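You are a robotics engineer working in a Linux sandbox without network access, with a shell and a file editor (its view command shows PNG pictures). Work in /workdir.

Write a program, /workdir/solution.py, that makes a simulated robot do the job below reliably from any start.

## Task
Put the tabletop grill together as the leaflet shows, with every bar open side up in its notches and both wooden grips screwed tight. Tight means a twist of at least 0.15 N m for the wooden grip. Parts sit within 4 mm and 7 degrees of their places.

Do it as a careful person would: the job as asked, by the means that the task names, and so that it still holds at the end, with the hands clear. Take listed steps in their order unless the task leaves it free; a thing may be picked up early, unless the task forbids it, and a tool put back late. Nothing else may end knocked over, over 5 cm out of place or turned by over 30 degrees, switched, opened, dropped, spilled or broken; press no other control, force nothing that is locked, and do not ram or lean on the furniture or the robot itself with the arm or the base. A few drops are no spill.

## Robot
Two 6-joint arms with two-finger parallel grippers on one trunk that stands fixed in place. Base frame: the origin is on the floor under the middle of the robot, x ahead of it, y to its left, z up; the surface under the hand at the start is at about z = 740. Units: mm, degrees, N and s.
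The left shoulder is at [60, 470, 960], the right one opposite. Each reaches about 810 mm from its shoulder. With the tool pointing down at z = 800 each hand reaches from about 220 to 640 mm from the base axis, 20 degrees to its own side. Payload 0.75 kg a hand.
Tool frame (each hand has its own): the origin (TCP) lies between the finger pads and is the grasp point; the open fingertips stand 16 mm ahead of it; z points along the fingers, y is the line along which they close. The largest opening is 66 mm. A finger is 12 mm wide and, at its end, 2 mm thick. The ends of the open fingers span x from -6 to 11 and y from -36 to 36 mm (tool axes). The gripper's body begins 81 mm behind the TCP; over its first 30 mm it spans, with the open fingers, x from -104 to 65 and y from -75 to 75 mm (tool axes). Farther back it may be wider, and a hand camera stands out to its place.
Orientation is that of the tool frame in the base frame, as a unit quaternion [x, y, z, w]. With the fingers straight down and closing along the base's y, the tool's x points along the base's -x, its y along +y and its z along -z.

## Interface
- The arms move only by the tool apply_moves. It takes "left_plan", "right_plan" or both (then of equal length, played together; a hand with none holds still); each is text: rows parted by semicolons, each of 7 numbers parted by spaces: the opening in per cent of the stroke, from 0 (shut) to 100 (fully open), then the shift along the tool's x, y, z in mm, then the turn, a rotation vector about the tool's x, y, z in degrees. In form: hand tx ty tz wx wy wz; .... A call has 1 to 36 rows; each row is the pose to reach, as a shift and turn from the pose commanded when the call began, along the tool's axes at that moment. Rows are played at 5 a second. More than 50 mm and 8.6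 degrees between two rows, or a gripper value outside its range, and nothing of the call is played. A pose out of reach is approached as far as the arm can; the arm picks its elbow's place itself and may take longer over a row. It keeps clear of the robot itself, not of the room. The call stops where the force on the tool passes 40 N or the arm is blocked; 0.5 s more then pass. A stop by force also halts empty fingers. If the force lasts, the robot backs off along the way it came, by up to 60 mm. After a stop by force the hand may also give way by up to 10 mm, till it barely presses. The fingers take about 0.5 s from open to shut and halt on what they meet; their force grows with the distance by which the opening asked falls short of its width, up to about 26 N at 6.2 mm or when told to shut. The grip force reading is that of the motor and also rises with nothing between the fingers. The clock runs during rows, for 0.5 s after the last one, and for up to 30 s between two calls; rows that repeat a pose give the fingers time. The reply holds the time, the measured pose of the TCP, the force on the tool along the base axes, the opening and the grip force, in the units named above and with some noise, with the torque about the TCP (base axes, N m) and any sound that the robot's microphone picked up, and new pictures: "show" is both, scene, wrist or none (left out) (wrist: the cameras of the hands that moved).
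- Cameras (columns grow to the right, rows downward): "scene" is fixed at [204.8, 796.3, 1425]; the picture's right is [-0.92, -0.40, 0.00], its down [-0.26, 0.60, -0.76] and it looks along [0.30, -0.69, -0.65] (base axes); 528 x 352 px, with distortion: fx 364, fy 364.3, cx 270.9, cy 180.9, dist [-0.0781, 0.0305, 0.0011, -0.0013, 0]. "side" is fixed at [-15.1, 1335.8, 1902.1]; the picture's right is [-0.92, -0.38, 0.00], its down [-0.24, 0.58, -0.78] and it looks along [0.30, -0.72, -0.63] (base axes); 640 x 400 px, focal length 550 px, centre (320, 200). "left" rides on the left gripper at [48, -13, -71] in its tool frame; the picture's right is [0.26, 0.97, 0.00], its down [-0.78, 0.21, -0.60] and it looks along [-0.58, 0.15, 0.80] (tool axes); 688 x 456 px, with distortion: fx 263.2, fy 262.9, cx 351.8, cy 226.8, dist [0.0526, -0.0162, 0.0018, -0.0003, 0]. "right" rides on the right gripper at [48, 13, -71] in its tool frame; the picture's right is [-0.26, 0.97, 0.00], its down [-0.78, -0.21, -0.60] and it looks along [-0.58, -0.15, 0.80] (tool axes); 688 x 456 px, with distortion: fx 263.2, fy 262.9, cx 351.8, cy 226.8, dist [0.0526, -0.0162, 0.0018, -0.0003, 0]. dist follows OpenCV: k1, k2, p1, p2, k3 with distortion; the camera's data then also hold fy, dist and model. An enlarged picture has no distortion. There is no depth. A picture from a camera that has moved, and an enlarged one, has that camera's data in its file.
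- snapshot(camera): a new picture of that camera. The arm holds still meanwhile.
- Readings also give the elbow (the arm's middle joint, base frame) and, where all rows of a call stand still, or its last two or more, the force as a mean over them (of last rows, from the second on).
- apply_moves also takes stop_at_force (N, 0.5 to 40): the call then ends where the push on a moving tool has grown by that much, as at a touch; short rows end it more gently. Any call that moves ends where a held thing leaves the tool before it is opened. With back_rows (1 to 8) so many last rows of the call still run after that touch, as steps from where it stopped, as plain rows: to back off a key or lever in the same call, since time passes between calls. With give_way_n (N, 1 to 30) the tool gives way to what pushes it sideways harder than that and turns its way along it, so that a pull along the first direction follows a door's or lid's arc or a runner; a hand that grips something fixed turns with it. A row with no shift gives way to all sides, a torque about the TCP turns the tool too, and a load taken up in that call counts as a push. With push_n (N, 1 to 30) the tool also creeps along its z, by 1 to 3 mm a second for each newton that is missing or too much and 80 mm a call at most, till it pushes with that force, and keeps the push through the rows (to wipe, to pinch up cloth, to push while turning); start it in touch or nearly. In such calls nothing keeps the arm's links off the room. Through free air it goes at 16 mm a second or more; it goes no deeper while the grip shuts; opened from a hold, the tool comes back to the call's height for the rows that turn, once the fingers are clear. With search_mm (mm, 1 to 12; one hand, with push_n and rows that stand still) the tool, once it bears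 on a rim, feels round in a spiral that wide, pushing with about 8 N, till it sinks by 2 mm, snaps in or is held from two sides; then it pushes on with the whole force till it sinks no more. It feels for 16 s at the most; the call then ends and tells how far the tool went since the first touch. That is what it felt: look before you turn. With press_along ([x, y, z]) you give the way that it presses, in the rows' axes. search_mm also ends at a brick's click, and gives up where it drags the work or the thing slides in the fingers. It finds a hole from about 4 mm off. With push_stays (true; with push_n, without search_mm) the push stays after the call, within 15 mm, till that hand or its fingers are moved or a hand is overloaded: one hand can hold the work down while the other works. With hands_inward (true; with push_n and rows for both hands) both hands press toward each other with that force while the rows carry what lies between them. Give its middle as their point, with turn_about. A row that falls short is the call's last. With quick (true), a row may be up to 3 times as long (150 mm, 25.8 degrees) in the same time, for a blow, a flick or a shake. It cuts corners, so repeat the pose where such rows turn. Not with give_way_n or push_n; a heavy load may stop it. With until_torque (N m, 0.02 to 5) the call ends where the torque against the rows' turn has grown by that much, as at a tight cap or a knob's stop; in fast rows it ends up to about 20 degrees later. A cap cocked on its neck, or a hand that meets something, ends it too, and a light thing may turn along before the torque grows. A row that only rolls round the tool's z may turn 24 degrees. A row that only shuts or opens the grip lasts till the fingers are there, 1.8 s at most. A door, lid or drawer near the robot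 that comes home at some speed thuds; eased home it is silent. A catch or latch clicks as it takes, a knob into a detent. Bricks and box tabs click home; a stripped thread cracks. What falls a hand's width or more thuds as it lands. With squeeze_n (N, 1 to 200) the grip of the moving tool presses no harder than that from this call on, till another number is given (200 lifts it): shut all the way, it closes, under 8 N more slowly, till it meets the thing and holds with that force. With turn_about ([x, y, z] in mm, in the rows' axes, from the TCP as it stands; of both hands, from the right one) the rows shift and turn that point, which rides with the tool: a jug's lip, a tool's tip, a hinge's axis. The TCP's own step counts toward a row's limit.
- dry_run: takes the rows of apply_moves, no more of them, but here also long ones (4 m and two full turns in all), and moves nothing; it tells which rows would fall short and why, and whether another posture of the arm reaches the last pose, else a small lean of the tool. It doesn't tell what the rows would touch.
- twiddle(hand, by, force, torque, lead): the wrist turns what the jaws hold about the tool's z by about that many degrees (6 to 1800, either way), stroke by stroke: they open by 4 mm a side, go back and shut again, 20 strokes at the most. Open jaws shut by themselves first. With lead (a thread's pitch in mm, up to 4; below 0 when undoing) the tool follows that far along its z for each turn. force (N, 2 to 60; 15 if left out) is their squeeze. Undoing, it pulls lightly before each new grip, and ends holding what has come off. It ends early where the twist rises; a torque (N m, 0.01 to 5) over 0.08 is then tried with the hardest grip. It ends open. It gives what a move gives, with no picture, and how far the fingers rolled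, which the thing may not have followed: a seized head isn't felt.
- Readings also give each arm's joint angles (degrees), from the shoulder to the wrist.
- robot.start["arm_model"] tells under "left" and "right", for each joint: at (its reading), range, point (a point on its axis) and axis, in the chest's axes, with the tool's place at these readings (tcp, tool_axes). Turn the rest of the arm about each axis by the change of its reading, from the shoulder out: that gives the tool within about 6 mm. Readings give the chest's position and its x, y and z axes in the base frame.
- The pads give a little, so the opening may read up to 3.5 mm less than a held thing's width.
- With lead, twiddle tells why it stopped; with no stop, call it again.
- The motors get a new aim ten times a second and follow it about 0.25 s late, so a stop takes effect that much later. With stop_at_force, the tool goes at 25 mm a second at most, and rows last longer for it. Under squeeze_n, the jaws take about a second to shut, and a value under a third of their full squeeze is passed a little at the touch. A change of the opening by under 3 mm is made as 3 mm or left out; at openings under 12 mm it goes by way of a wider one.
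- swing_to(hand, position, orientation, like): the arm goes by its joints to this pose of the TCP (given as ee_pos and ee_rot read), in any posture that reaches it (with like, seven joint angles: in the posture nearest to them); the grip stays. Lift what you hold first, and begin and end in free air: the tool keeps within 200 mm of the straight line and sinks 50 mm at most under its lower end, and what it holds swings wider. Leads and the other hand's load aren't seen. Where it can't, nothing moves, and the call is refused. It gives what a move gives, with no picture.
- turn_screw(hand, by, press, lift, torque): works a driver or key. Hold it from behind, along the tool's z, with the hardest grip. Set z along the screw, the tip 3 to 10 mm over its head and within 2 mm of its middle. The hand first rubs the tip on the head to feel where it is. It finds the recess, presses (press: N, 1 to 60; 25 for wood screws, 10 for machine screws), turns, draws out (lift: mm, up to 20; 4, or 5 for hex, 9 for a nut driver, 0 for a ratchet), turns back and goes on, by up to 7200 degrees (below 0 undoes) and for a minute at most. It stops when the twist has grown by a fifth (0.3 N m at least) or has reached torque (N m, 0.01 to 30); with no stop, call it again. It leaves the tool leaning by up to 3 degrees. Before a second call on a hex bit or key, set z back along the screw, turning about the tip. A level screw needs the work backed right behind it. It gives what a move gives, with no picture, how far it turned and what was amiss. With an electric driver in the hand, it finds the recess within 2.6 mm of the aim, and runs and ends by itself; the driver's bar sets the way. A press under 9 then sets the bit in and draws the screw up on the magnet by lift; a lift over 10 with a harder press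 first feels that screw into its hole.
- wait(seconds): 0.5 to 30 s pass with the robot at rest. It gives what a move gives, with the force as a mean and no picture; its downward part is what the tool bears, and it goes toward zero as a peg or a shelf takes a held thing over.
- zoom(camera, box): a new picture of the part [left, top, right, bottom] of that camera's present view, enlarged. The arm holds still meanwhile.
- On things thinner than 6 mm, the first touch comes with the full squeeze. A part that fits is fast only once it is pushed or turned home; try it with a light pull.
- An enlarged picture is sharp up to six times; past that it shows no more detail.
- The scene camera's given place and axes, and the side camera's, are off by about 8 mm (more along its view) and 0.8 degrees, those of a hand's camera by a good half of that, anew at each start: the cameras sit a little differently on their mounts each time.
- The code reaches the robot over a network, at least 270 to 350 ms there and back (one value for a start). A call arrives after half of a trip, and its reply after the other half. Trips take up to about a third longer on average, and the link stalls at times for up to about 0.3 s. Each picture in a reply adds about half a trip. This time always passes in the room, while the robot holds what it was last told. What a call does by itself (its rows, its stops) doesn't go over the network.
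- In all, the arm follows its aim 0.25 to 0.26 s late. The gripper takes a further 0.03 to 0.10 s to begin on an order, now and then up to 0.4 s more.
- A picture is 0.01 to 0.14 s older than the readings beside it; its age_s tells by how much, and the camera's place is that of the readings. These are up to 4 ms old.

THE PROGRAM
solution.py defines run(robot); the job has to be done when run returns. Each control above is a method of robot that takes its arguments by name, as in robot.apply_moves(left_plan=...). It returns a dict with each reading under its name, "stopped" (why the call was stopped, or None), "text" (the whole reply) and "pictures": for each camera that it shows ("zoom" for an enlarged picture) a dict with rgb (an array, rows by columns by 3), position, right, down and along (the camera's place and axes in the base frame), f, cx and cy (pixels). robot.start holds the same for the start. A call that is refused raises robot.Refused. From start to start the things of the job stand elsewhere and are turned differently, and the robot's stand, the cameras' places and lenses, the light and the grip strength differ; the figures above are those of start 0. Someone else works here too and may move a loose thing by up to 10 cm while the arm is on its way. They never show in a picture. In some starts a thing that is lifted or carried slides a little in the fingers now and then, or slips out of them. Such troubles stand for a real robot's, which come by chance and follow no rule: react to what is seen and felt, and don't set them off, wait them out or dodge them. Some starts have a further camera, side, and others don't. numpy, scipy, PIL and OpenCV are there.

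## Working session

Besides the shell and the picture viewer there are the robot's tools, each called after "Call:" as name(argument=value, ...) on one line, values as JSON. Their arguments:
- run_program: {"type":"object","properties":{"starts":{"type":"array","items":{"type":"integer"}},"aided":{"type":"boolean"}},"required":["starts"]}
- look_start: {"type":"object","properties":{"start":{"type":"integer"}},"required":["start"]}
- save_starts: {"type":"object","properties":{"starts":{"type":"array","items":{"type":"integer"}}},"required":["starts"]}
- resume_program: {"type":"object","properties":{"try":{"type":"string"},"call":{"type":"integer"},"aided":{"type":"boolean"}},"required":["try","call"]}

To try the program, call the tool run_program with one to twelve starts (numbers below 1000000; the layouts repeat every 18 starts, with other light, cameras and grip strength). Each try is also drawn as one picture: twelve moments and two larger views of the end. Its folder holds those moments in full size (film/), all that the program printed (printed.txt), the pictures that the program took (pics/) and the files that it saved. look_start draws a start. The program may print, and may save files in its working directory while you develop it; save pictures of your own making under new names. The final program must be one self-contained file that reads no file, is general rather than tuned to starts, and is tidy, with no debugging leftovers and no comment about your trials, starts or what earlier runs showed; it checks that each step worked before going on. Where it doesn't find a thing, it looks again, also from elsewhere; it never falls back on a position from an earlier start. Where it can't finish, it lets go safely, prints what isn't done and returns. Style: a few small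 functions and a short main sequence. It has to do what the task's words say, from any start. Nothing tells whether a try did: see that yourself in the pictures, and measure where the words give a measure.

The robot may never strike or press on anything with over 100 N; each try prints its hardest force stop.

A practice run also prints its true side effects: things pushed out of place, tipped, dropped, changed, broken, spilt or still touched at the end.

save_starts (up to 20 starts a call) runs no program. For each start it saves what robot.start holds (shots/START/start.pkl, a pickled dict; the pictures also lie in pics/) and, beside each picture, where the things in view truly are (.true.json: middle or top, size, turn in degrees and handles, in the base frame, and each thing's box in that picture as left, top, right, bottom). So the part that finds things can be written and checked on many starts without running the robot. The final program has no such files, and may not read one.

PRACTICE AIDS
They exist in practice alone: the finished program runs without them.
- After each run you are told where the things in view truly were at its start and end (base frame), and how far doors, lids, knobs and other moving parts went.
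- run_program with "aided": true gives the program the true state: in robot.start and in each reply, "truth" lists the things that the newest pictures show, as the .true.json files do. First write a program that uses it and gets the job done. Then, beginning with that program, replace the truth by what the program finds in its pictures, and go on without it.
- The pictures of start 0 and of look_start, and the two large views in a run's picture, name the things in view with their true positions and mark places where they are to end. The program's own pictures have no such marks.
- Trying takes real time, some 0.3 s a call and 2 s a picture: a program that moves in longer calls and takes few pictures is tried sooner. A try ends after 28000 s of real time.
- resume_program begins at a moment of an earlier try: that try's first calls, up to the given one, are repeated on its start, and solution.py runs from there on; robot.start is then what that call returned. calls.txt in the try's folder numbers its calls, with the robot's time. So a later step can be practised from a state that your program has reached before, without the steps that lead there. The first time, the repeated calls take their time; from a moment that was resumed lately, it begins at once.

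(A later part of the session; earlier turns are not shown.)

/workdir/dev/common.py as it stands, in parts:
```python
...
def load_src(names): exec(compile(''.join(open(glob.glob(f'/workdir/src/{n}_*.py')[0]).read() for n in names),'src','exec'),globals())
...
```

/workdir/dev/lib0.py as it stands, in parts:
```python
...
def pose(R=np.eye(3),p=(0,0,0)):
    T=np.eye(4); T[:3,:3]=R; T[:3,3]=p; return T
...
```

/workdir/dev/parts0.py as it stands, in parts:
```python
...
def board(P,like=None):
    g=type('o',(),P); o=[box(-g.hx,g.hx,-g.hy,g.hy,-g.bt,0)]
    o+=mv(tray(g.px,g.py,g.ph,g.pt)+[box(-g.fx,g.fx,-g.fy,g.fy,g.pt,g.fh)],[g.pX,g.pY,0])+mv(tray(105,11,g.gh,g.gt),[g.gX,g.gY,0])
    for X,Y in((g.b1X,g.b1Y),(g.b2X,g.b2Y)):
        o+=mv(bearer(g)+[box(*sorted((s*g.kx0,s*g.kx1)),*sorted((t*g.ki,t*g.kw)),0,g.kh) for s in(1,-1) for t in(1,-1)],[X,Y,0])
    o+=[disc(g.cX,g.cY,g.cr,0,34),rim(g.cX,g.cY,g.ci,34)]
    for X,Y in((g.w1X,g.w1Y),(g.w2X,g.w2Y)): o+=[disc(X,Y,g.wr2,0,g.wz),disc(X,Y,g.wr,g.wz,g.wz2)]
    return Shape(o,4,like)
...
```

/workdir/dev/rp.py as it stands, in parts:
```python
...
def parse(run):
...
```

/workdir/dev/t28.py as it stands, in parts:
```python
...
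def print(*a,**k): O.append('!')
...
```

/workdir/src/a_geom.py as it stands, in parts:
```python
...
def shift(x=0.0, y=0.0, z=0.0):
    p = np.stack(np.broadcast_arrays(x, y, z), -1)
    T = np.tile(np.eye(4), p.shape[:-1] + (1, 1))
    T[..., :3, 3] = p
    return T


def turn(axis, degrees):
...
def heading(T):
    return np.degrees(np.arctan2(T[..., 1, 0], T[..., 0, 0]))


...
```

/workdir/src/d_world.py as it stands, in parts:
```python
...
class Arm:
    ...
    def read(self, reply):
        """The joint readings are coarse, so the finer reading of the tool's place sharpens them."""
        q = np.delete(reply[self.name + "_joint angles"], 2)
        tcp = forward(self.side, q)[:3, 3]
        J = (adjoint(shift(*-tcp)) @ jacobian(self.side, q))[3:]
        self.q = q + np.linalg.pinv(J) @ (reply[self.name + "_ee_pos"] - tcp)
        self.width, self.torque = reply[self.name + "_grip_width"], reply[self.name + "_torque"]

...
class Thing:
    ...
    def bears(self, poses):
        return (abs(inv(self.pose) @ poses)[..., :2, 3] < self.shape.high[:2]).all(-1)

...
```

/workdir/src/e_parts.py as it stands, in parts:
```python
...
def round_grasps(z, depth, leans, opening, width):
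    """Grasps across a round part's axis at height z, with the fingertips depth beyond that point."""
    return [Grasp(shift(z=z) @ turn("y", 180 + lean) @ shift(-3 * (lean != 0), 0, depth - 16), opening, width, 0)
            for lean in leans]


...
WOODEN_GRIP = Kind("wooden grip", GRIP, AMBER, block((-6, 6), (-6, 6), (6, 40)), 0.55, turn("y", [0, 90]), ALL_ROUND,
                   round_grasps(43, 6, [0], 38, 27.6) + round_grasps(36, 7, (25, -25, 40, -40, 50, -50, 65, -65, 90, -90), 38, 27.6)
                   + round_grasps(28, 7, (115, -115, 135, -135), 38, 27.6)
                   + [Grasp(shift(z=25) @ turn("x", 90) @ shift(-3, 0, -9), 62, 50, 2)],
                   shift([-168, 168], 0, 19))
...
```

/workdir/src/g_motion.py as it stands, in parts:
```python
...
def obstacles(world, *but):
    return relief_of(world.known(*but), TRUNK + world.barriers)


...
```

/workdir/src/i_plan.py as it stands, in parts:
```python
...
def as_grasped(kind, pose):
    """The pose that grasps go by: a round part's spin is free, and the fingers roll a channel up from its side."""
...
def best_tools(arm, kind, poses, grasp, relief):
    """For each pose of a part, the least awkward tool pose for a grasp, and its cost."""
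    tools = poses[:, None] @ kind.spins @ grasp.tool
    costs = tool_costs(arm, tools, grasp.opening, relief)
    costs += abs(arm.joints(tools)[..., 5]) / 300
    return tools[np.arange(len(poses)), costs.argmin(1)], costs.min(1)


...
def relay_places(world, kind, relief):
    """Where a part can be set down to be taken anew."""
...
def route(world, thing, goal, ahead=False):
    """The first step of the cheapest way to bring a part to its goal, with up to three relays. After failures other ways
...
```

```bash
cd /workdir; cat src/j_skills.py src/k_drag.py src/l_job.py src/z_main.py
```

```text
# ---------------------------------------------------------------- picking and placing

FINGERTIPS = block((-25, 25), (-15, 15), [16])
SPIRAL = np.concatenate([circle(0, 0, 0, radius, count)[1:, :2] for radius, count in ((0, 1), (1.5, 6), (3, 9))])


def recheck(world, thing, view):
    """Makes sure of a thing in a view. Where it has moved much, it is found again and the plan is void."""
    before = thing.pose
    if thing not in observe(world, view):
        relocate(world, thing, [(before, ANYHOW if thing.kind.grasps else LEVEL)], [view])
        if not is_at(thing, before, 6):
            raise Trouble(f"the {thing.kind.name} has moved")


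def grasp_depth(thing, tool):
    """How far the fingertips reach down past the thing's top."""
    own = carry(inv(tool) @ thing.pose, thing.shape.skin)
    return 16 - own[norm(own[:, :2], axis=1) < 25, 2].min()


def close_on(world, thing, arm, grasp):
    """Looks at a thing from just above, goes down round it and shuts the fingers; returns the tool's goal."""
    def aim():
        tools, costs = best_tools(arm, thing.kind, as_grasped(thing.kind, thing.pose)[None], grasp, obstacles(world, thing))
        if costs[0] == np.inf:
            raise Trouble("no room for the grasp")
        return tools[0]

    arm.opening = OPEN
    world.loosen(thing, (0.3, 0.3, 1, 1.5, 1.5, 0.3) if thing.kind.grasps else SLACK)
    for _ in range(4):
        travel(world, arm, arm.joints(aim() @ HOVER))
        recheck(world, thing, take_picture(world, arm))
        tool = aim()
        gap = step_of(inv(arm.tool()) @ tool @ HOVER)
        if norm(gap[:3]) < 8 and norm(gap[3:]) < 15:
            break
    else:
        raise Trouble(f"the hand does not get over the {thing.kind.name}")
    arm.opening, depth = grasp.opening, grasp_depth(thing, tool) + 4
    follow(world, arm, line(arm, arm.tool(), tool @ shift(z=-depth), 12))
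    settle(world, arm, tool @ shift(z=-depth), FINGERTIPS, 1.2)
    for left in (0.6 * depth, 0.25 * depth, 0):
        nudge(world, arm, tool @ shift(z=-left), FINGERTIPS, 0.3)
    settle(world, arm, tool, FINGERTIPS, 1.2)
    shut(world, arm, thing, grasp)
    return tool


def holds(arm, grasp):
    """Whether the opening suits the grasp; the pads give a little."""
    return max(grasp.width - 4, min(0.7, grasp.width - 1.5)) < arm.width < grasp.width + 2.5


def shut(world, arm, thing, grasp):
    set_opening(world, arm, 0, squeeze_n=15 if thing.kind is GREASE_CUP else 200)
    width = arm.width
    if not holds(arm, grasp):
        let_go(world, arm, max(grasp.opening, min(OPEN, width + 8)))
        if thing.kind.grasps:
            thing.lose()
        else:
            world.loosen(thing, LEVEL)
        raise Trouble(f"the fingers shut to {width} mm on the {thing.kind.name}")


def pick(world, thing, arm, grasp):
    tool = close_on(world, thing, arm, grasp)
    centred = frame(step_of(inv(arm.tool()) @ tool) * (0, 1, 0, 1, 0, 1)) @ inv(grasp.tool)
    thing.holder, thing.grasp, thing.source, arm.held = arm, grasp, arm.tool() @ centred, thing
    world.put(thing, centred, (0.7, 1, 0.7, 1, 0.4, 1))


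def set_down(world, arm):
    """From here on a held part counts as standing where it is."""
    thing, arm.held = arm.held, None
    if thing:
        pose, thing.holder = thing.where(), None
        world.put(thing, pose, (2, 2, 1.5, 2, 2, 2))


def let_go(world, arm, opening):
    """Opens the fingers and draws them back."""
    set_down(world, arm)
    set_opening(world, arm, opening)
    start = arm.tool()
    follow(world, arm, line(arm, start, start @ shift(z=-30), 6))
    arm.opening = OPEN
    follow(world, arm, line(arm, arm.tool(), start @ HOVER, 15))


def outline(thing):
    """Points on a part and round it."""
    points = carry(thing.where(), thing.shape.skin[::1 + len(thing.shape.skin) // 40])
    return points, np.concatenate([points + d for d in block((-30, 30), (-30, 30), [-15])])


def watch(world, thing, board):
    """Measures how a part sits in the fingers, and the board under it, by the hand's own camera and by the other's."""
    arm, other = thing.holder, world.other(thing.holder)
    world.loosen(thing, (0.3, 4, 0.3, 3, 0.1, 3))
    views = [take_picture(world, arm)]
    matched = observe(world, views[0])
    if thing not in matched and not holds(arm, thing.grasp):
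        thing.lose()
        raise Trouble(f"the {thing.kind.name} has slipped out")
    unlike = [unit(thing.where()[:3, 0] * sign) for sign in (1, -1)] if thing.kind.spins is BOTH_WAYS else []
    for _ in range(3):
        points, around = outline(thing)
        q = viewpoint(world, other, points, (220, 480), (25, 60), unlike, thing)
        if q is None:
            break
        travel(world, other, q)
        views.append(take_picture(world, other, around))
        seen = observe(world, views[-1])
        matched += seen
        if thing in seen:
            break
        unlike.append(sight(views[-1], points.mean(0)))
        world.loosen(thing, (1, 10, 1, 6, 0.2, 6))
    if board not in matched and board.bears(thing.where()):
        for view in look_over(world, other, (*board.pose[:2, 3], 170), [], enlarge=False):
            recheck(world, board, view)


def insert(world, thing, place, slack):
    """Lowers a held part until it bears; while it is over slack too high, feels round for the way in. Returns its height."""
    arm, tool, offsets, excess = thing.holder, place @ inv(thing.pose), list(SPIRAL), 0
    span = max(25, 0.7 * thing.shape.high[0])
    marks = carry(thing.pose, block((-span, span), (-25, 25), [0]))

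    def height():
        return (thing.where() - place)[2, 3]

    settle(world, arm, shift(z=height()) @ tool, marks, 0.8)
    for _ in range(40):
        before, down = height(), min(4.5, 7.5 - excess) * (excess < 6)
        if before < -8 or not down and (before < slack or len(offsets) == 1):
            break
        offsets = offsets[not down:]
        nudge(world, arm, shift(*offsets[0], before - down) @ tool, marks, 0.2 if down else 0.55)
        excess = max(0, excess + down - abs(before - height()))
    return height()


def lower(world, thing, step, slack):
    """Carries a held part to the step's place, checks on it there and lets it down. Returns how high it stays."""
    arm, target = thing.holder, step.board.pose @ step.place
    lift = shift(z=8 - obstacles(world).room(carry(target, thing.shape.skin), 5))
    travel(world, arm, arm.joints(lift @ target @ inv(thing.pose)))
    watch(world, thing, step.board)
    return insert(world, thing, step.board.pose @ step.place, slack)


def leave(world, thing, step):
    """Lets go of a part and sees where it has come to rest."""
    let_go(world, step.arm, step.grasp.opening)
    views = [take_picture(world, step.arm), take_picture(world, world.other(step.arm), outline(thing)[1])]
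    relocate(world, thing, [(step.board.pose @ step.place, SEATED), (thing.pose, ANYHOW)], views)


def roll(world, arm, angle, rate, **options):
    """Turns the last joint alone; clockwise seen from above is positive."""
    end = np.r_[arm.aim[:5], angle * arm.side]
    return command(world, arm, np.linspace(arm.aim, end, int(abs(end - arm.aim)[5] / rate) + 2)[1:], **options)


def resists(world, arm):
    """Whether what the fingers hold stays so tight under further turning that they slip on it."""
    torques = []
    for _ in range(4):
        roll(world, arm, arm.aim[5] * arm.side + 4, 5)
        torques.append(arm.torque[2])
    return np.mean(torques[1:]) > 0.18


def screw_tight(world, thing, step):
    """Turns a grip that stands on its stud, stroke by stroke. True once it is tight."""
    arm, upright = step.arm, step.board.pose @ step.place @ shift(z=54) @ turn("y", 180)
    set_down(world, arm)
    for _ in range(10):
        tight = roll(world, arm, 148, 15, until_torque=0.12) and holds(arm, step.grasp) and resists(world, arm)
        if not holds(arm, step.grasp):
            raise Trouble("the fingers have slid off the wooden grip")
        if tight:
            return True
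        set_opening(world, arm, 34)
        if reason := roll(world, arm, -160, 22):
            raise Trouble(reason)
        settle(world, arm, upright @ turn("z", heading(inv(upright) @ arm.tool())), FINGERTIPS, 1.8)
        shut(world, arm, thing, step.grasp)
    return False


# ---------------------------------------------------------------- drawing the firebox within reach

WALL_SPOTS = np.concatenate([shift(block((-75, 0, 75), (-70.5, 70.5), [0])[:, 0], block((-75, 0, 75), (-53, 88), [0])[:, 1], 83),
                             shift(*block((-120.5, 120.5), (-12.5, 47.5), [83]).T) @ turn("z", 90)])
FOOTPRINT = np.concatenate([block(np.linspace(-190, 190, 21), (-102.5, 102.5), [0]), block((-190, 190), np.arange(-82, 83, 20.5), [0])])
GYRATION = 130


def remoteness(points):
    """The distances of points from the left and the right shoulder, seen from above."""
    return np.array([norm((points - shoulder(side))[..., :2], axis=-1) for side in (-1, 1)])


def stretches(world, kind, poses):
    """How far the arm on the parts' side, and the other one, must stretch to each seat; a hand may lean along a long part."""
    slide = 0 if kind.spins is ALL_ROUND else 105
    distances = remoteness(carry(poses[..., None, :, :] @ kind.seats, block((-slide, slide), [0], [0]))).min(-1)
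    return distances[::-1] if np.median([thing.last[1] for thing in world.things if thing.kind is kind]) < 0 else distances


def shortfall(world, poses, reach=570):
    """How far the seats lie out of reach at each pose of the firebox. Bearers and bars change hands in a seat only."""
    total = 0
    for kind in LEAFLET_ORDER:
        excess = np.maximum(0, stretches(world, kind, poses) - reach)
        total += excess.min(0).max(-1) * (2 if kind is WOODEN_GRIP else 0.5)
        if kind is NOTCHED_BEARER or kind is GRILL_BAR:
            total += excess.max(0).min(-1)
    return total


def drag_map(world):
    """A function that tells of poses of the firebox how crowded it is there, and how far out of reach.
    At need one corner may jut out over the table's edge, but never two."""
    start, edge = world.box.pose, world.table[:, 0].min()
    taken = obstacles(world, world.box, *world.riders(world.box)).maps[0] > TABLE
    gaps = ndimage.distance_transform_edt(~taken) - ndimage.distance_transform_edt(taken)
    low, step = np.array([-100, start[0, 3] - 250, start[1, 3] - 200]), np.array([4, 10, 10])
    spots = shift(*grid(low[1] + 10 * np.arange(32), low[2] + 10 * np.arange(41)), TABLE).reshape(32, 41, 4, 4)
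    maps = np.zeros((2, 51, 32, 41))
    for k in range(51):
        poses = spots @ turn("z", heading(start) + low[0] + 4 * k)
        cells = Relief.cells(carry(poses, FOOTPRINT))
        juts = np.maximum(0, edge + 8 - np.sort(carry(poses, block((-190, 190), (-102.5, 102.5), [0]))[..., 0]))
        crowding = (np.maximum(0, 22 - gaps[cells[..., 1], cells[..., 0]].min(-1)) / 5) ** 2
        maps[:, k] = crowding + juts[..., 0] / 8 + (juts[..., 1] / 3) ** 2, shortfall(world, poses, 555)

    def look_up(poses):
        places = np.column_stack([heading(poses @ inv(start)), poses[:, :2, 3]])
        return [ndimage.map_coordinates(m, ((places - low) / step).T, order=1, cval=1e4) for m in maps]

    return look_up


def trailed(poses, points, pulls):
    """The poses of the firebox after a point of it is drawn by a short pull; it trails like a cart."""
    levers = points - poses[:, :3, 3]
    angles = np.cross(levers, pulls)[:, 2] / (GYRATION ** 2 + (levers[:, :2] ** 2).sum(1)) / DEG
    return shift(*(points + pulls).T) @ turn("z", angles) @ shift(*-points.T) @ poses


def plan_drag(world):
    """A beam search over runs of straight pulls at the walls; returns the first pull's spot and end pose."""
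    look_up, pulls = drag_map(world), circle(0, 0, 0, 12, 16)[1:]
    poses, costs, firsts = world.box.pose[None], np.zeros(1), None
    best = (3 * look_up(poses)[1][0], None, None)
    for _ in range(5):
        run, spot, pull = grid(np.arange(len(poses)), np.arange(len(WALL_SPOTS)), np.arange(len(pulls)))
        pose, cost, ends = poses[run], costs[run] + 25, []
        points = (pose @ WALL_SPOTS[spot])[:, :3, 3]
        for k in range(7):
            pose = trailed(pose, points + k * pulls[pull], pulls[pull])
            crowding, lacking = look_up(pose)
            cost = cost + 2 + crowding + np.maximum(0, remoteness(points + k * pulls[pull]).min(0) - 575) ** 2 / 50
            ends.append((pose, cost, cost + 3 * lacking + 2 * crowding, run, spot))
        pose, cost, total, run, spot = (np.concatenate(column) for column in zip(*ends[1:]))
        order = np.argsort(total)[:8000]
        cells = np.column_stack([heading(pose[order]) / 6, pose[order, :2, 3] / 22]).round()
        keep = order[np.sort(np.unique(cells, axis=0, return_index=True)[1])[:120]]
        poses, costs = pose[keep], cost[keep]
        firsts = [firsts[run[k]] if firsts else (WALL_SPOTS[spot[k]], pose[k]) for k in keep]
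        best = min(best, (total[keep[0]], *firsts[0]), key=lambda plan: plan[0])
    return best[1:]


def drag(world, spot, target):
    """Pinches the firebox's wall at a spot and draws it toward a pose."""
    box, relief = world.box, obstacles(world, world.box)
    grasps = [grasp._replace(tool=spot @ spin @ grasp.tool) for grasp in pinches([0], [0], 0, 18, 3) for spin in BOTH_WAYS]
    arm, grasp = min(itertools.product(world.arms, grasps), key=lambda way: way[1].cost + best_tools(
        way[0], BOX, np.array([box.pose, target]), way[1], relief)[1].clip(0, (np.inf, 30)).sum())
    close_on(world, box, arm, grasp)
    try:
        follow(world, arm, line(arm, arm.tool(), target @ grasp.tool, 6))
        settle(world, arm, target @ grasp.tool, FINGERTIPS, 5)
    finally:
        tip = shift(*(arm.tool() @ shift(4, 0, 16))[:2, 3])
        guesses = [tip @ turn("z", angle) @ shift(*-(target @ spot)[:2, 3]) @ target for angle in (0, -5, 5, -10, 10)]
        let_go(world, arm, grasp.opening)
        relocate(world, box, [(guess, LEVEL) for guess in guesses], look_over(world, arm, (*target[:2, 3], 170), [], enlarge=False))


def draw_near(world):
    """Slides the firebox over the table until the hands can reach all its seats."""
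    for _ in range(10):
        spot, target = plan_drag(world) if shortfall(world, world.box.pose) else (None, None)
        if spot is None:
            return
        with attempt(world):
            drag(world, spot, target)


# ---------------------------------------------------------------- the job

@contextlib.contextmanager
def attempt(world):
    """After a step that fails, empty hands are drawn back, so that another try can begin."""
    try:
        yield
    except Trouble as trouble:
        print("A step failed:", trouble)
        for arm in world.arms:
            if not arm.held and arm.opening < OPEN:
                with contextlib.suppress(Trouble):
                    let_go(world, arm, min(OPEN, max(arm.opening, arm.width + 8)))
        if world.box.pose is None:
            raise


def occupant(world, kind, seat, within=3):
    return next((thing for thing in world.known() if thing.kind is kind and is_at(thing, world.box.pose @ seat, within)), None)


def is_done(world, kind, seat):
    thing = occupant(world, kind, seat)
    return bool(thing) and (thing.tight or kind is not WOODEN_GRIP)


def missing(world, kinds):
    return [kind.name for kind in kinds for seat in kind.seats if not is_done(world, kind, seat)]


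def put_back(world, thing):
    step = step_to(world, 0, thing.holder, thing.grasp, thing.source)
    lower(world, thing, step, 6)
    leave(world, thing, step)


def next_step(world, kind, seat, spoken_for, ahead=False):
    """The part to move next for a seat, and how. One in a hand or astray in the grill goes first."""
    goal, things = world.box.pose @ seat, [thing for thing in world.things if thing.kind is kind and thing not in spoken_for]
    for thing in [arm.held for arm in world.arms if arm.held]:
        step = thing in things and route(world, thing, goal, ahead)
        if step and step.cost < np.inf and thing.failures % 3:
            return thing, step
        put_back(world, thing)
    for thing in world.things:
        if thing.pose is not None and thing.misses > 2:
            reexamine(world, thing, [])
    find(world, things)
    options, others = [], [other for other in kind.seats if not np.allclose(other, seat)]
    seated = [occupant(world, kind, other, 8 if kind is WOODEN_GRIP else 3) for other in others]
    for thing in things:
        if thing.pose is not None and not (kind is WOODEN_GRIP and thing in seated):
            step = route(world, thing, world.box.pose @ seat, ahead)
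            options.append((step.cost + (5 if thing in seated else -20 * (thing in world.riders(world.box))), thing, step))
    cost, thing, step = min(options, key=lambda option: option[0], default=(np.inf, None, None))
    if cost == np.inf:
        world.tries[kind.name] += 3
        raise Trouble(f"no {kind.name} can be brought to its place")
    return thing, step


def move_part(world, thing, step):
    """Takes a part one step on its way, to a relay or to its seat. A grip is screwed on there."""
    screwed, again = step.final and thing.kind is WOODEN_GRIP, bool(thing.holder)
    thing.failures += 1
    if screwed and is_at(thing, step.board.pose @ step.place, 8):
        close_on(world, thing, step.arm, step.grasp)
    else:
        if not again:
            pick(world, thing, step.arm, step.grasp)
        slack = 9 if screwed else 4.5 if thing.kind.spins is ALL_ROUND else 2.2
        if lower(world, thing, step, slack) > slack + 5 * again:
            raise Trouble(f"the {thing.kind.name} does not go in")
    tight = screwed and screw_tight(world, thing, step)
    leave(world, thing, step)
    thing.tight = tight
    thing.failures -= is_at(thing, step.board.pose @ step.place, 3 if step.final else 10)


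def make_ready(world, kind):
    """Passes parts to the hand that is to fit them, while the empty firebox can still serve for that."""
    ready = []
    for _ in range(5 * len(kind.seats)):
        with attempt(world):
            if len(ready) < len(kind.seats):
                thing, step = next_step(world, kind, kind.seats[len(ready)], ready, ahead=True)
                if step.final:
                    ready.append(thing)
                else:
                    move_part(world, thing, step)
    world.tries.clear()


def install(world, kind):
    """Fills a kind's seats, the farthest first, until each part is seen to sit in its place or too many tries are spent."""
    seats = kind.seats[np.argsort(-stretches(world, kind, world.box.pose)[0])]
    while world.tries[kind.name] < 3 * len(seats) + 10:
        filled = list(itertools.takewhile(lambda seat: is_done(world, kind, seat), seats))
        if len(filled) == len(seats):
            return
        world.tries[kind.name] += 1
        with attempt(world):
            move_part(world, *next_step(world, kind, seats[len(filled)], [occupant(world, kind, seat) for seat in filled]))


def assemble(world, kinds):
    """Fits what is missing of these kinds, in their order, and looks the work over."""
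    for _ in range(3):
        for kind in kinds:
            install(world, kind)
        with attempt(world):
            inspect(world)
        if not missing(world, kinds):
            return


def retire(world):
    """Sets down what a hand still holds, takes both hands away and tells what is not done."""
    for arm in world.arms:
        with contextlib.suppress(Trouble):
            if arm.held and world.box.pose is not None:
                put_back(world, arm.held)
        with contextlib.suppress(Trouble):
            if arm.opening < OPEN:
                let_go(world, arm, OPEN)
        with contextlib.suppress(Trouble):
            travel(world, arm, HOME)
    left = [kind.name for kind in LEAFLET_ORDER] if world.box.pose is None else missing(world, LEAFLET_ORDER)
    print("Not done: " + ", ".join(left) if left else "The grill is put together.")


def run(robot):
    arms = [Arm(name, robot.start) for name in ("left", "right")]
    kinds = [BOX, PARTS_BOARD, BAR_RACK] + [kind for kind in LEAFLET_ORDER for _ in kind.seats]
    world = World(robot, arms, [Thing(kind) for kind in kinds])
    try:
        survey(world)
        draw_near(world)
        for kind in (WOODEN_GRIP, GREASE_CUP):
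            make_ready(world, kind)
        for stage in range(len(LEAFLET_ORDER)):
            assemble(world, LEAFLET_ORDER[:stage + 1])
    except Trouble as trouble:
        print("Stopped:", trouble)
    retire(world)
```

```bash
cd /workdir; cat dev/t45.py; cat dev/t28.py; cat dev/rp.py; cat dev/common.py; cat dev/sub.py
```

```text
exec(open('common.py').read()); load_src('abcdefghi'); exec(open('rp.py').read())
np.set_printoptions(precision=1,suppress=True,linewidth=200)
for run,n in(('020_start39',195),('018_start21',30)):
    calls,view,state=parse(run); w=state(n)
    for t in w.things[3:]: 
        if t.pose is not None: print(t.kind.name,t.pose[:3,3],end='; ')
    print()
    t=w.things[16]; a=w.arms[1]; yaw=86.6 if n==195 else 79
    P=shift(727.1,-276.3,754.1)@turn('z',yaw+90-(0 if n==195 else 0))@turn('y',90)@shift(z=-25); t.pose=P; print(P[:3,2:].T)
    relief=obstacles(w,t)
    for z in(36,42):
      for lean in(33,-33,40,-40,45,-45,50,-50,55,-55,60,-60,65,-65):
        g=round_grasps(z,7,[lean],38,27.6)[0]; tools=as_grasped(t.kind,P)@ALL_ROUND@g.tool; k=tools[:,2,2].argmin(); T=tools[k]
        print(z,lean,a.joints(T),a.joints(T@HOVER)[2].round(),'room',relief.room(carry(T,hand_points(38)),1).round(1),relief.room(carry(T@HOVER,hand_points(66)),3).round(1),best_tools(a,t.kind,as_grasped(t.kind,P)[None],g,relief)[1])
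    break
# offline: the whole plan with ideal moves
exec(open('t27.py').read().split("if __name__=='__main__':\n    ims")[0]); load_src('l')
O=[]; SPOTS=[]
def move_part(w,t,st):
    t.pose=st.board.pose@st.place; t.tight=st.final and t.kind is WOODEN_GRIP
    O.append(f"{st.cost:.0f}{st.arm.name[0]}"+('' if st.final else '*'))
    if not st.final: SPOTS.append(t.pose[:3,3])
import builtins
def print(*a,**k): O.append('!')
ims=[]
for s in map(int,sys.argv[2:]):
    w=trueworld(s); t0=time.time(); P,o=simdrag(w); O[:]=[f'drags {len(P)} short {shortfall(w,w.box.pose):.0f}']; SPOTS.clear()
    for kind in (WOODEN_GRIP,GREASE_CUP): O.append('|'); make_ready(w,kind)
    for kind in LEAFLET_ORDER:
        O.append('|'+kind.name.split()[-1]); install(w,kind)
    builtins.print(s,' '.join(O),missing(w,LEAFLET_ORDER),round(time.time()-t0),flush=True)
    im=top(s,[(w.box.pose,(255,0,0))]); ims.append(im)
    for p in SPOTS: cv2.circle(im,(int((620-p[1])*.42),int((860-p[0])*.42)),5,(200,0,200),2)
montage(ims,3,.75,f'/workdir/pics/{sys.argv[1]}.png')
# offline replay of the pictures of a run, with poses from its log
import re
def parse(run):
    d=f'/workdir/runs/{run}/'; s=int(run.split('start')[1])
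    calls=[int(l.split()[0]) for l in open(d+'calls.txt') if l.split()[-1] in('snapshot','zoom')]
    files=[f for f in sorted(glob.glob(d+'pics/*.json'),key=lambda f:int(f.split('/')[-1].split('_')[0])) if not f.split('/')[-1].startswith('000') and 'true' not in f]
    assert len(calls)==len(files),(len(calls),len(files))
    L=open(d+'log.txt').read().splitlines()
    who={int(m[1]):m[2] for l in L for m in [re.search(r'see (\d+) (\w+)',l)] if m}
    start=pickle.load(open(f'/workdir/shots/{s}/start.pkl','rb'))
    arms=[Arm(n,start) for n in('left','right')]
    kinds=[BOX,PARTS_BOARD,BAR_RACK]+[k for k in LEAFLET_ORDER for _ in k.seats]
    w=World(None,arms,[Thing(k) for k in kinds]); w.board.kind=PARTS_BOARD._replace(shape=BOARD,tint=ANY_COLOUR); w.rack.kind=BAR_RACK._replace(shape=RACK,tint=ANY_COLOUR)
    def view(n):
        f=files[calls.index(n)]; data=json.load(open(f)); data['rgb']=cv2.imread(f[:-4]+'png')[...,::-1].copy()
        a=arms[(who.get(n) or f.split('_')[-1][:-5])=='right']
        v=View(Picture(data,a.cast),a,inverse(a.side,shift(*-a.bias)@a.given_tool(data)),66); v.picture.n=n; return v
    def state(n):
        for a in arms:
            a.q=HOME.copy(); a.errors=np.array(next(m[1] for l in L for m in [re.search(r'\] '+a.name+r' \[(.*)\]',l)] if m).split(),float)
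            w.doubt[a.slot,a.slot]=a.first_doubt()*0.03
        for t in w.things: t.pose=None
        for l in L:
            m=re.match(r'\[\s*(\d+)\s+\d+\] (FOUND|relocated|PUT|pick) [a-z]+(\d+) c=\[(.*?)\] yaw=(\S+) tilt=(\S+)',l)
            if m and (int(m[1])<n or m[2]=='FOUND'):
                t=w.things[int(m[3])]
                if float(m[6])<10 and m[2]!='pick':
                    w.put(t,shift(*map(float,m[4].split()))@turn('z',float(m[5]))@shift(*-t.shape.middle),(.02,.02,.5,2,2,.05) if not t.kind.grasps else SEATED)
                else: t.pose=None
        w.table=np.concatenate([carry(b.pose,b.shape.corners)[:,:2] for b in w.things[:3] if b.pose is not None]); w.barriers=leaflet_room(w.box)
        return w
    return calls,view,state
import pickle,glob,json,sys,time,os
def load_src(names): exec(compile(''.join(open(glob.glob(f'/workdir/src/{n}_*.py')[0]).read() for n in names),'src','exec'),globals())
def dsurvey(s):
    f=glob.glob(f'/workdir/runs/*_start{s}/survey.pkl')[0]; L=pickle.load(open(f,'rb'))
    for e in L: e[1]['rgb']=cv2.imdecode(e[1]['rgb'],1)
    return L
def truths(s):
    seen={}
    for f in glob.glob(f'/workdir/shots/{s%18}/pics/*.true.json'):
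        for t in json.load(open(f))['things']: seen[(t['name'],tuple(t['centre']))]=t
    return [seen[k] for k in sorted(seen)]
def campose(p):
    T=shift(*p['position']); T[:3,:3]=Rotation.from_matrix(np.column_stack([p['right'],p['down'],p['along']])).as_matrix(); return T
def overlay(pic,items,gain=1.5,text=''):
    im=np.ascontiguousarray((255*(pic.rgb/255.)**(1/gain)).astype(np.uint8))
    for k,(sh,M,scr) in enumerate(items):
        for u in pic.project(carry(M,sh.points[visible(pic,sh,M,scr)])): cv2.circle(im,tuple(np.round(u*16).astype(int)),12,[(0,255,0),(0,255,255),(255,0,255)][k%3],-1,cv2.LINE_AA,4)
    cv2.putText(im,text,(4,im.shape[0]-8),0,.6,(255,255,0),2)
    return im
def montage(ims,cols=2,sc=1,path='/workdir/pics/m.png'):
    ims=[cv2.resize(i,None,fx=sc,fy=sc,interpolation=cv2.INTER_AREA if sc<1 else cv2.INTER_CUBIC) for i in ims]
    H=max(i.shape[0] for i in ims);W=max(i.shape[1] for i in ims); m=np.zeros((H*((len(ims)+cols-1)//cols),W*cols,3),np.uint8)
    for k,i in enumerate(ims): m[k//cols*H:,k%cols*W:][:i.shape[0],:i.shape[1]]=i
    cv2.imwrite(path,m[...,::-1])
STARTS=[0,1,2,3,4,5,6,7,8,9,10,13,14,15,16,17]
os.system('rm -f /workdir/pics/m.png')
def sub(p, *pairs):
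    p='/workdir/'+(p if '/' in p else 'src/'+p); s=open(p).read()
    for a,b in pairs:
        assert s.count(a)==1,(p,a,s.count(a)); s=s.replace(a,b)
    open(p,'w').write(s)
def redef(p, name, text):
    """replaces the top-level function name by text"""
    import re
    p='/workdir/src/'+p; s=open(p).read()
    m=re.search(r'^def '+name+r'\(.*?(?=^\S|\Z)',s,re.S|re.M); assert m,name
    open(p,'w').write(s[:m.start()]+(text.strip('\n')+'\n\n\n' if text else '')+s[m.end():])
```

```bash
cd /workdir/dev; cat t27.py; cat t36.py; timeout 500 python3 t45.py; grep -n "grip1[56]" ../runs/020_start39/log.txt | grep -v "see " | head -30
```

```text
# offline drag + routes from the true layouts
exec(open('lay.py').read().split("if __name__=='__main__': montage")[0]); load_src('defghijk')
KN={k.name.split()[-1]:k for k in LEAFLET_ORDER}
EDGE={0:295,1:190,2:240,3:346,4:190,5:191,6:191,7:190,8:244,9:192,10:344,11:190,12:196,13:194,14:236,15:244,16:195,17:237}
def truepose(t):
    sh=KN[t['name'].split()[-1]].shape; R=turn('z',t['yaw']+(90 if sh is BAR else 0))
    if sh is GRIP and t['tilt']: R=R@turn('y',t['tilt'])
    if sh is BAR and t['tilt']>30: R=R@turn('x',61)
    if sh is BAR: return shift(*t['centre'])@R@shift(z=-6.5)
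    return shift(*t['centre'])@R@shift(*-sh.middle)
def trueworld(s):
    st=pickle.load(open(f'../shots/{s}/start.pkl','rb')); arms=[Arm(h,st) for h in('left','right')]
    for a in arms: a.q=HOME.copy()
    tr=[t for t in truths(s) if t['name'].split()[-1] in KN]; parts=[Thing(KN[t['name'].split()[-1]]) for t in tr]
    w=World(None,arms,[Thing(k) for k in(BOX,PARTS_BOARD,BAR_RACK)]+parts)
    for t,m,sh in zip(w.things,marks(s),(FIREBOX,BOARD,RACK)): t.pose=m[1]; t.kind=t.kind._replace(shape=sh)
    w.barriers=leaflet_room(w.box); c=np.concatenate([carry(b.pose,b.shape.corners)[:,:2] for b in w.things[:3]]); w.table=np.concatenate([c,c*(0,1)+(EDGE[s%18],0)])
    for p,t in zip(parts,tr): p.pose=truepose(t); p.last=tuple(p.pose[:2,3])
    return w
def simdrag(w,c=130):
    global GYRATION
    P=[]; o=[]
    for _ in range(14):
        if shortfall(w,w.box.pose)==0: break
        spot,target=plan_drag(w)
        if spot is None: o.append('stuck'); break
        p=(w.box.pose@spot)[None,:3,3]; d=(target@spot)[None,:3,3]-p; T=w.box.pose[None]; g=GYRATION; GYRATION=c
        for k in range(7): T=trailed(T,p+k*d/7,d/7)
        GYRATION=g; w.box.pose=T[0]; P.append(T[0]); o.append(f"{remoteness(p).min():.0f}:{norm(d):.0f}/{drag_map(w)(T)[0][0]:.0f}")
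    return P,o
if __name__=='__main__':
    ims=[]
    for s in map(int,sys.argv[2:]):
        w=trueworld(s); t0=time.time(); s0=shortfall(w,w.box.pose); P,o=simdrag(w,float(sys.argv[1]))
        print(s,"jut",round(w.table[:,0].min()-carry(w.box.pose,FOOTPRINT)[:,0].min()),round(s0),'->',round(shortfall(w,w.box.pose)),*o,round(time.time()-t0),flush=True)
        if P: ims.append(top(s,[(T,(170,200,255)) for T in P[:-1]]+[(P[-1],(255,0,0))]))
    montage(ims,4,.75)
exec(open('t27.py').read().split("if __name__=='__main__':\n    ims")[0]); load_src('l')
np.set_printoptions(precision=1,suppress=True,linewidth=200)
ims=[]
for s in map(int,sys.argv[1:]):
    w=trueworld(s); P,o=simdrag(w); kind=WOODEN_GRIP
    t=[t for t in w.things if t.kind is kind and t.pose[2,2]<.5][0]; relief=obstacles(w,t)
    ways=[(a,g) for a in w.arms for g in kind.grasps]
    print(s,t.pose[:3,3],t.pose[:3,2])
    print('begin',np.array([best_tools(a,kind,as_grasped(kind,t.pose)[None],g,relief)[1][0] for a,g in ways]).reshape(2,-1))
    pl=relay_places(w,kind,relief); up=pl[:,2,2]>.9; inb=w.box.bears(pl)
    C=np.array([best_tools(a,kind,pl,g,relief)[1] for a,g in ways])
    for name,m in (('up out',up&~inb),('up in',up&inb),('ly out',~up&~inb),('ly in',~up&inb)):
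        print(name,m.sum(),(C[:,m]<99).sum(1).reshape(2,-1).tolist())
    im=top(s,[(w.box.pose,(255,0,0))]); ims.append(im)
    for p,u in zip(pl[:,:3,3],up): cv2.circle(im,(int((620-p[1])*.42),int((860-p[0])*.42)),2,(200,0,200) if u else (0,150,0),-1)
montage(ims,2,1.3)
coal pan [ 465.2 -355.3  748.9]; grease cup [ 607.2 -311.9  748.4]; grease gutter [ 541.4 -235.5  748.4]; bearer [ 544.  -155.5  748.2]; bearer [ 542.8 -193.5  748.3]; bar [510.9 363.4 755.3]; bar [513.9 392.4 752.5]; bar [507.2 333.6 754.6]; bar [520.3 450.4 756.3]; bar [517.1 422.8 753.1]; bar [523.7 480.2 753.9]; 
[[  -1.     0.1    0. ]
 [ 752.1 -277.8  754.1]]
36 33 [ 23.4  61.2  66.4 -95.1  24.1 112.3] 88.0 room -37.7 10.8 [inf]
36 -33 [ 23.6  61.3  67.3 -97.4  24.3 -65.1] 88.0 room -28.9 -1.6 [inf]
36 40 [ 22.7  61.1  61.9 -64.9  23.8  82.2] 82.0 room -24.5 22.8 [inf]
36 -40 [ 22.8  61.   63.1 -67.6  23.5 -94.8] 83.0 room -11.0 23.2 [inf]
36 45 [ 22.1  61.8  57.4 -45.8  27.4  63.1] 78.0 room -15.2 32.3 [inf]
36 -45 [  22.3   61.5   59.   -47.9   26.6 -114.5] 79.0 room 2.0 32.6 [6.1]
36 50 [ 21.5  63.3  51.7 -32.1  33.5  49.3] 72.0 room -6.0 43.8 [inf]
36 -50 [  21.7   62.7   53.8  -33.5   32.3 -128.9] 73.0 room 6.2 43.3 [5.9]
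36 55 [ 20.9  65.8  44.2 -22.7  41.4  39.9] 64.0 room 3.1 54.9 [5.8]
36 -55 [  21.1   64.8   46.9  -23.7   39.9 -138.7] 66.0 room 6.1 55.1 [3.8]
36 60 [ 20.3  70.2  33.3 -16.3  51.6  33.4] 55.0 room 5.0 62.0 [inf]
36 -60 [  20.5   68.4   37.5  -17.    49.3 -145.5] 58.0 room 6.0 63.0 [inf]
36 65 [ 19.7  72.2  27.5 -12.4  59.5  29.8] 43.0 room 5.2 65.2 [inf]
36 -65 [  19.9   72.5   27.5  -12.5   59.3 -149.9] 47.0 room 6.1 66.1 [inf]
42 33 [ 23.7  60.2  68.6 -97.7  24.4 115.3] 89.0 room -37.6 8.9 [inf]
42 -33 [ 23.9  60.4  69.3 -99.9  24.7 -62.2] 90.0 room -28.9 -1.6 [inf]
42 40 [ 22.9  60.   64.2 -67.9  23.5  85.5] 84.0 room -24.5 20.2 [inf]
42 -40 [ 23.1  59.9  65.4 -70.6  23.3 -91.5] 85.0 room -11.0 20.9 [inf]
42 45 [ 22.4  60.6  60.  -48.1  26.7  65.7] 79.0 room -15.2 29.2 [inf]
42 -45 [  22.6   60.3   61.5  -50.3   25.9 -111.8] 81.0 room 2.0 29.6 [6.]
42 50 [ 21.8  61.9  54.6 -33.6  32.3  51.2] 74.0 room -6.0 39.3 [inf]
42 -50 [  22.    61.4   56.5  -35.1   31.3 -127. ] 75.0 room 4.1 39.9 [5.8]
42 55 [ 21.2  64.1  47.6 -23.8  39.9  41.4] 67.0 room 2.5 51.2 [4.1]
42 -55 [  21.4   63.3   50.1  -24.8   38.5 -137.3] 69.0 room 4.9 50.6 [3.8]
42 60 [ 20.5  67.8  38.2 -17.   49.3  34.6] 58.0 room 3.3 62.0 [10.9]
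42 -60 [  20.7   66.4   41.7  -17.7   47.3 -144.4] 60.0 room 5.7 62.9 [7.4]
42 65 [ 19.9  72.3  27.5 -12.5  59.5  30.1] 47.0 room 4.0 65.2 [inf]
42 -65 [  20.1   72.    28.6  -12.6   58.8 -149.5] 50.0 room 6.1 66.1 [inf]
22:[  26    49]   hunt grip15 2 c=[ 662.9 -338.6  773.8] yaw=-1.9 tilt=0.1
23:[  26    49]   hunt grip16 1 lost
28:[  26    49] FIND grip16 (np.float64(540.2090653205934), np.float64(-249.28393705496887))
35:[  29    84]   hunt grip16 3 lost
60:[  41   116]   hunt grip16 3 c=[ 720.6 -278.2  763.5] yaw=85.2 tilt=86.5
61:[  41   116] VERIFY grip16 [ 717.33 -302.98  761.96] 0.06
64:[  44   123]   hunt grip16 7 c=[ 727.1 -276.3  754.1] yaw=86.6 tilt=90.0
81:[  44   123] FOUND grip15 c=[ 663.4 -338.8  774.3] yaw=-1.9 tilt=0.2
82:[  44   123] FOUND grip16 c=[ 727.1 -276.3  754.1] yaw=86.6 tilt=90.0
170:[ 129   322] route grip15 21.2 right [  0. -25.   0.  -2.   0. -29.] relay [417.  29. 790.] 1.0
171:[ 129   322] route grip16 inf left [  0.  -0.   0.   4.   0. -37.] goal
172:[ 129   322] pick grip15 c=[ 663.9 -338.5  774.2] yaw=-1.9 tilt=0.2
182:[ 140   374] lower grip15
185:[ 144   383]     held grip15 [-0.01  0.21  0.01 -0.76 -0.05 -0.4 ] c=[414.9  30.3 821.8] yaw=59.2 tilt=0.6 sd [0.64 2.55 0.76 0.91 0.36 0.87]
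188:[ 147   392]     held grip15 [-0.06 -0.15  0.03 -0.5  -0.03 -0.7 ] c=[413.6  29.5 819.5] yaw=59.3 tilt=0.6 sd [0.59 2.08 0.76 0.8  0.32 0.51]
189:[ 147   392] insert grip15 c=[413.6  29.5 819.5] yaw=59.3 tilt=0.6
195:[ 152   400] inserted -0.4 grip15 [-0.15 -0.34 -0.3   0.76 -1.14 -0.37]
201:[ 159   410]   hunt grip15 2 c=[417.1  30.1 814.9] yaw=59.2 tilt=0.8
202:[ 159   410] relocated grip15 c=[417.1  30.1 814.9] yaw=59.2 tilt=0.8
203:[ 159   410] PUT grip15 c=[417.1  30.1 814.9] yaw=59.2 tilt=0.8
204:[ 159   410] route grip15 10.2 left [  0.  -0.   0.   4.   0. -37.] relay [496. 275. 740.] 1.0
205:[ 159   410] route grip16 inf left [  0.  -0.   0.   4.   0. -37.] goal
206:[ 159   410] pick grip15 c=[417.1  30.1 814.9] yaw=59.2 tilt=0.8
223:[ 176   466] lower grip15
226:[ 179   473]     held grip15 [ 0.08 -1.3   0.   -1.57 -0.05 -4.6 ] c=[494.  274.4 769.2] yaw=-25.0 tilt=1.0 sd [0.7  1.69 0.76 0.75 0.47 1.12]
229:[ 183   485]     held grip15 [ 0.23 -0.76  0.   -1.66 -0.01 -4.67] c=[492.3 275.4 766.9] yaw=-25.0 tilt=0.7 sd [0.64 0.9  0.76 0.55 0.45 0.61]
230:[ 183   485] insert grip15 c=[492.3 275.4 766.9] yaw=-25.0 tilt=0.7
236:[ 188   494] inserted -1.1 grip15 [-0.14 -0.23  0.13  0.65 -1.39 -1.08]
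242:[ 195   504]   hunt grip15 2 c=[497.5 273.9 765.1] yaw=-25.1 tilt=0.1
243:[ 195   504] relocated grip15 c=[497.5 273.9 765.1] yaw=-25.1 tilt=0.1
```

```bash
cd /workdir/dev; cat > t46.py <<'E'
exec(open('common.py').read()); load_src('abcdefghijkl'); exec(open('rp.py').read())
np.set_printoptions(precision=1,suppress=True,linewidth=200)
calls,view,state=parse('020_start39'); w=state(245)
w.table=np.concatenate([w.table,w.table*(0,1)+(346,0)])
print(w.box.pose[:3,3],heading(w.box.pose))
t=w.things[16]
P=shift(727.1,-276.3,754.1)@turn('z',86.6+90)@turn('y',90)@shift(z=-25); t.pose=P
kind=t.kind
for name,gr in (('old',kind.grasps),('new',kind.grasps+round_grasps(40,7,(55,-55),38,27.6))):
    t.kind=kind._replace(grasps=gr); WOODEN_GRIP=t.kind
    relief=obstacles(w,t); ways=[(a,g) for a in w.arms for g in gr]
    print('begin',np.array([best_tools(a,t.kind,as_grasped(t.kind,t.pose)[None],g,relief)[1][0] for a,g in ways]).reshape(2,-1))
    pl=relay_places(w,t.kind,relief); up=pl[:,2,2]>.9; inb=w.box.bears(pl)
    C=np.array([best_tools(a,t.kind,pl,g,relief)[1] for a,g in ways])
    for nm,m in (('up out',up&~inb),('up in',up&inb),('ly out',~up&~inb),('ly in',~up&inb)):
        print(nm,m.sum(),(C[:,m]<99).sum(1).reshape(2,-1).tolist())
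    for seat in kind.seats:
        r=route(w,t,w.box.pose@seat,True); print(name,r.cost,r.arm.name,(r.board.pose@r.place)[:3,2:].T)
E
timeout 500 python3 t46.py
```

```text
[401.6  77.8 740. ] -79.2
begin [[inf inf inf inf inf inf inf inf inf inf inf inf inf inf inf inf]
 [inf inf inf 4.3 inf 3.8 5.9 inf inf inf inf inf inf inf inf inf]]
up out 136 [[40, 57, 59, 45, 56, 12, 28, 0, 0, 0, 0, 0, 0, 0, 0, 0], [46, 52, 52, 52, 52, 49, 49, 0, 0, 0, 0, 0, 0, 0, 0, 0]]
up in 24 [[9, 11, 12, 11, 12, 9, 11, 0, 0, 0, 0, 0, 0, 0, 0, 0], [6, 15, 15, 15, 15, 15, 15, 0, 0, 0, 0, 0, 0, 0, 0, 0]]
ly out 134 [[0, 0, 0, 1, 0, 3, 2, 10, 10, 17, 21, 12, 16, 2, 4, 30], [0, 0, 0, 17, 11, 24, 21, 33, 33, 39, 38, 27, 31, 22, 23, 41]]
ly in 26 [[0, 0, 0, 0, 1, 1, 1, 0, 0, 1, 1, 1, 1, 0, 1, 4], [0, 0, 0, 3, 1, 5, 3, 6, 5, 4, 4, 6, 6, 3, 1, 12]]
old 29.315088226234717 right [[   0.    -0.     1. ]
 [ 370.  -103.9  757. ]]
old 15.71715562701467 right [[   0.    -0.     1. ]
 [ 429.2 -307.   748. ]]
begin [[inf inf inf inf inf inf inf inf inf inf inf inf inf inf inf inf inf inf]
 [inf inf inf 4.3 inf 3.8 5.9 inf inf inf inf inf inf inf inf inf 4.6 4.1]]
up out 125 [[47, 53, 58, 42, 52, 15, 30, 0, 0, 0, 0, 0, 0, 0, 0, 0, 13, 28], [52, 56, 55, 56, 56, 53, 56, 0, 0, 0, 0, 0, 0, 0, 0, 0, 53, 56]]
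up in 35 [[10, 15, 15, 13, 13, 10, 13, 0, 0, 0, 0, 0, 0, 0, 0, 0, 10, 12], [14, 25, 25, 25, 25, 25, 25, 0, 0, 0, 0, 0, 0, 0, 0, 0, 25, 25]]
ly out 142 [[0, 0, 0, 4, 0, 9, 5, 17, 15, 28, 30, 14, 18, 4, 8, 28, 11, 10], [0, 0, 0, 19, 19, 24, 26, 35, 36, 44, 46, 35, 36, 18, 21, 48, 30, 28]]
ly in 18 [[0, 0, 0, 1, 1, 2, 2, 3, 3, 0, 0, 0, 0, 1, 1, 5, 2, 2], [0, 0, 0, 0, 0, 3, 2, 3, 3, 1, 0, 2, 2, 1, 1, 7, 3, 3]]
new 27.942268664543917 right [[  -0.    -0.     1. ]
 [ 363.1 -109.1  757. ]]
new 15.708269915672858 right [[   0.    -0.     1. ]
 [ 415.7 -277.3  748. ]]
```

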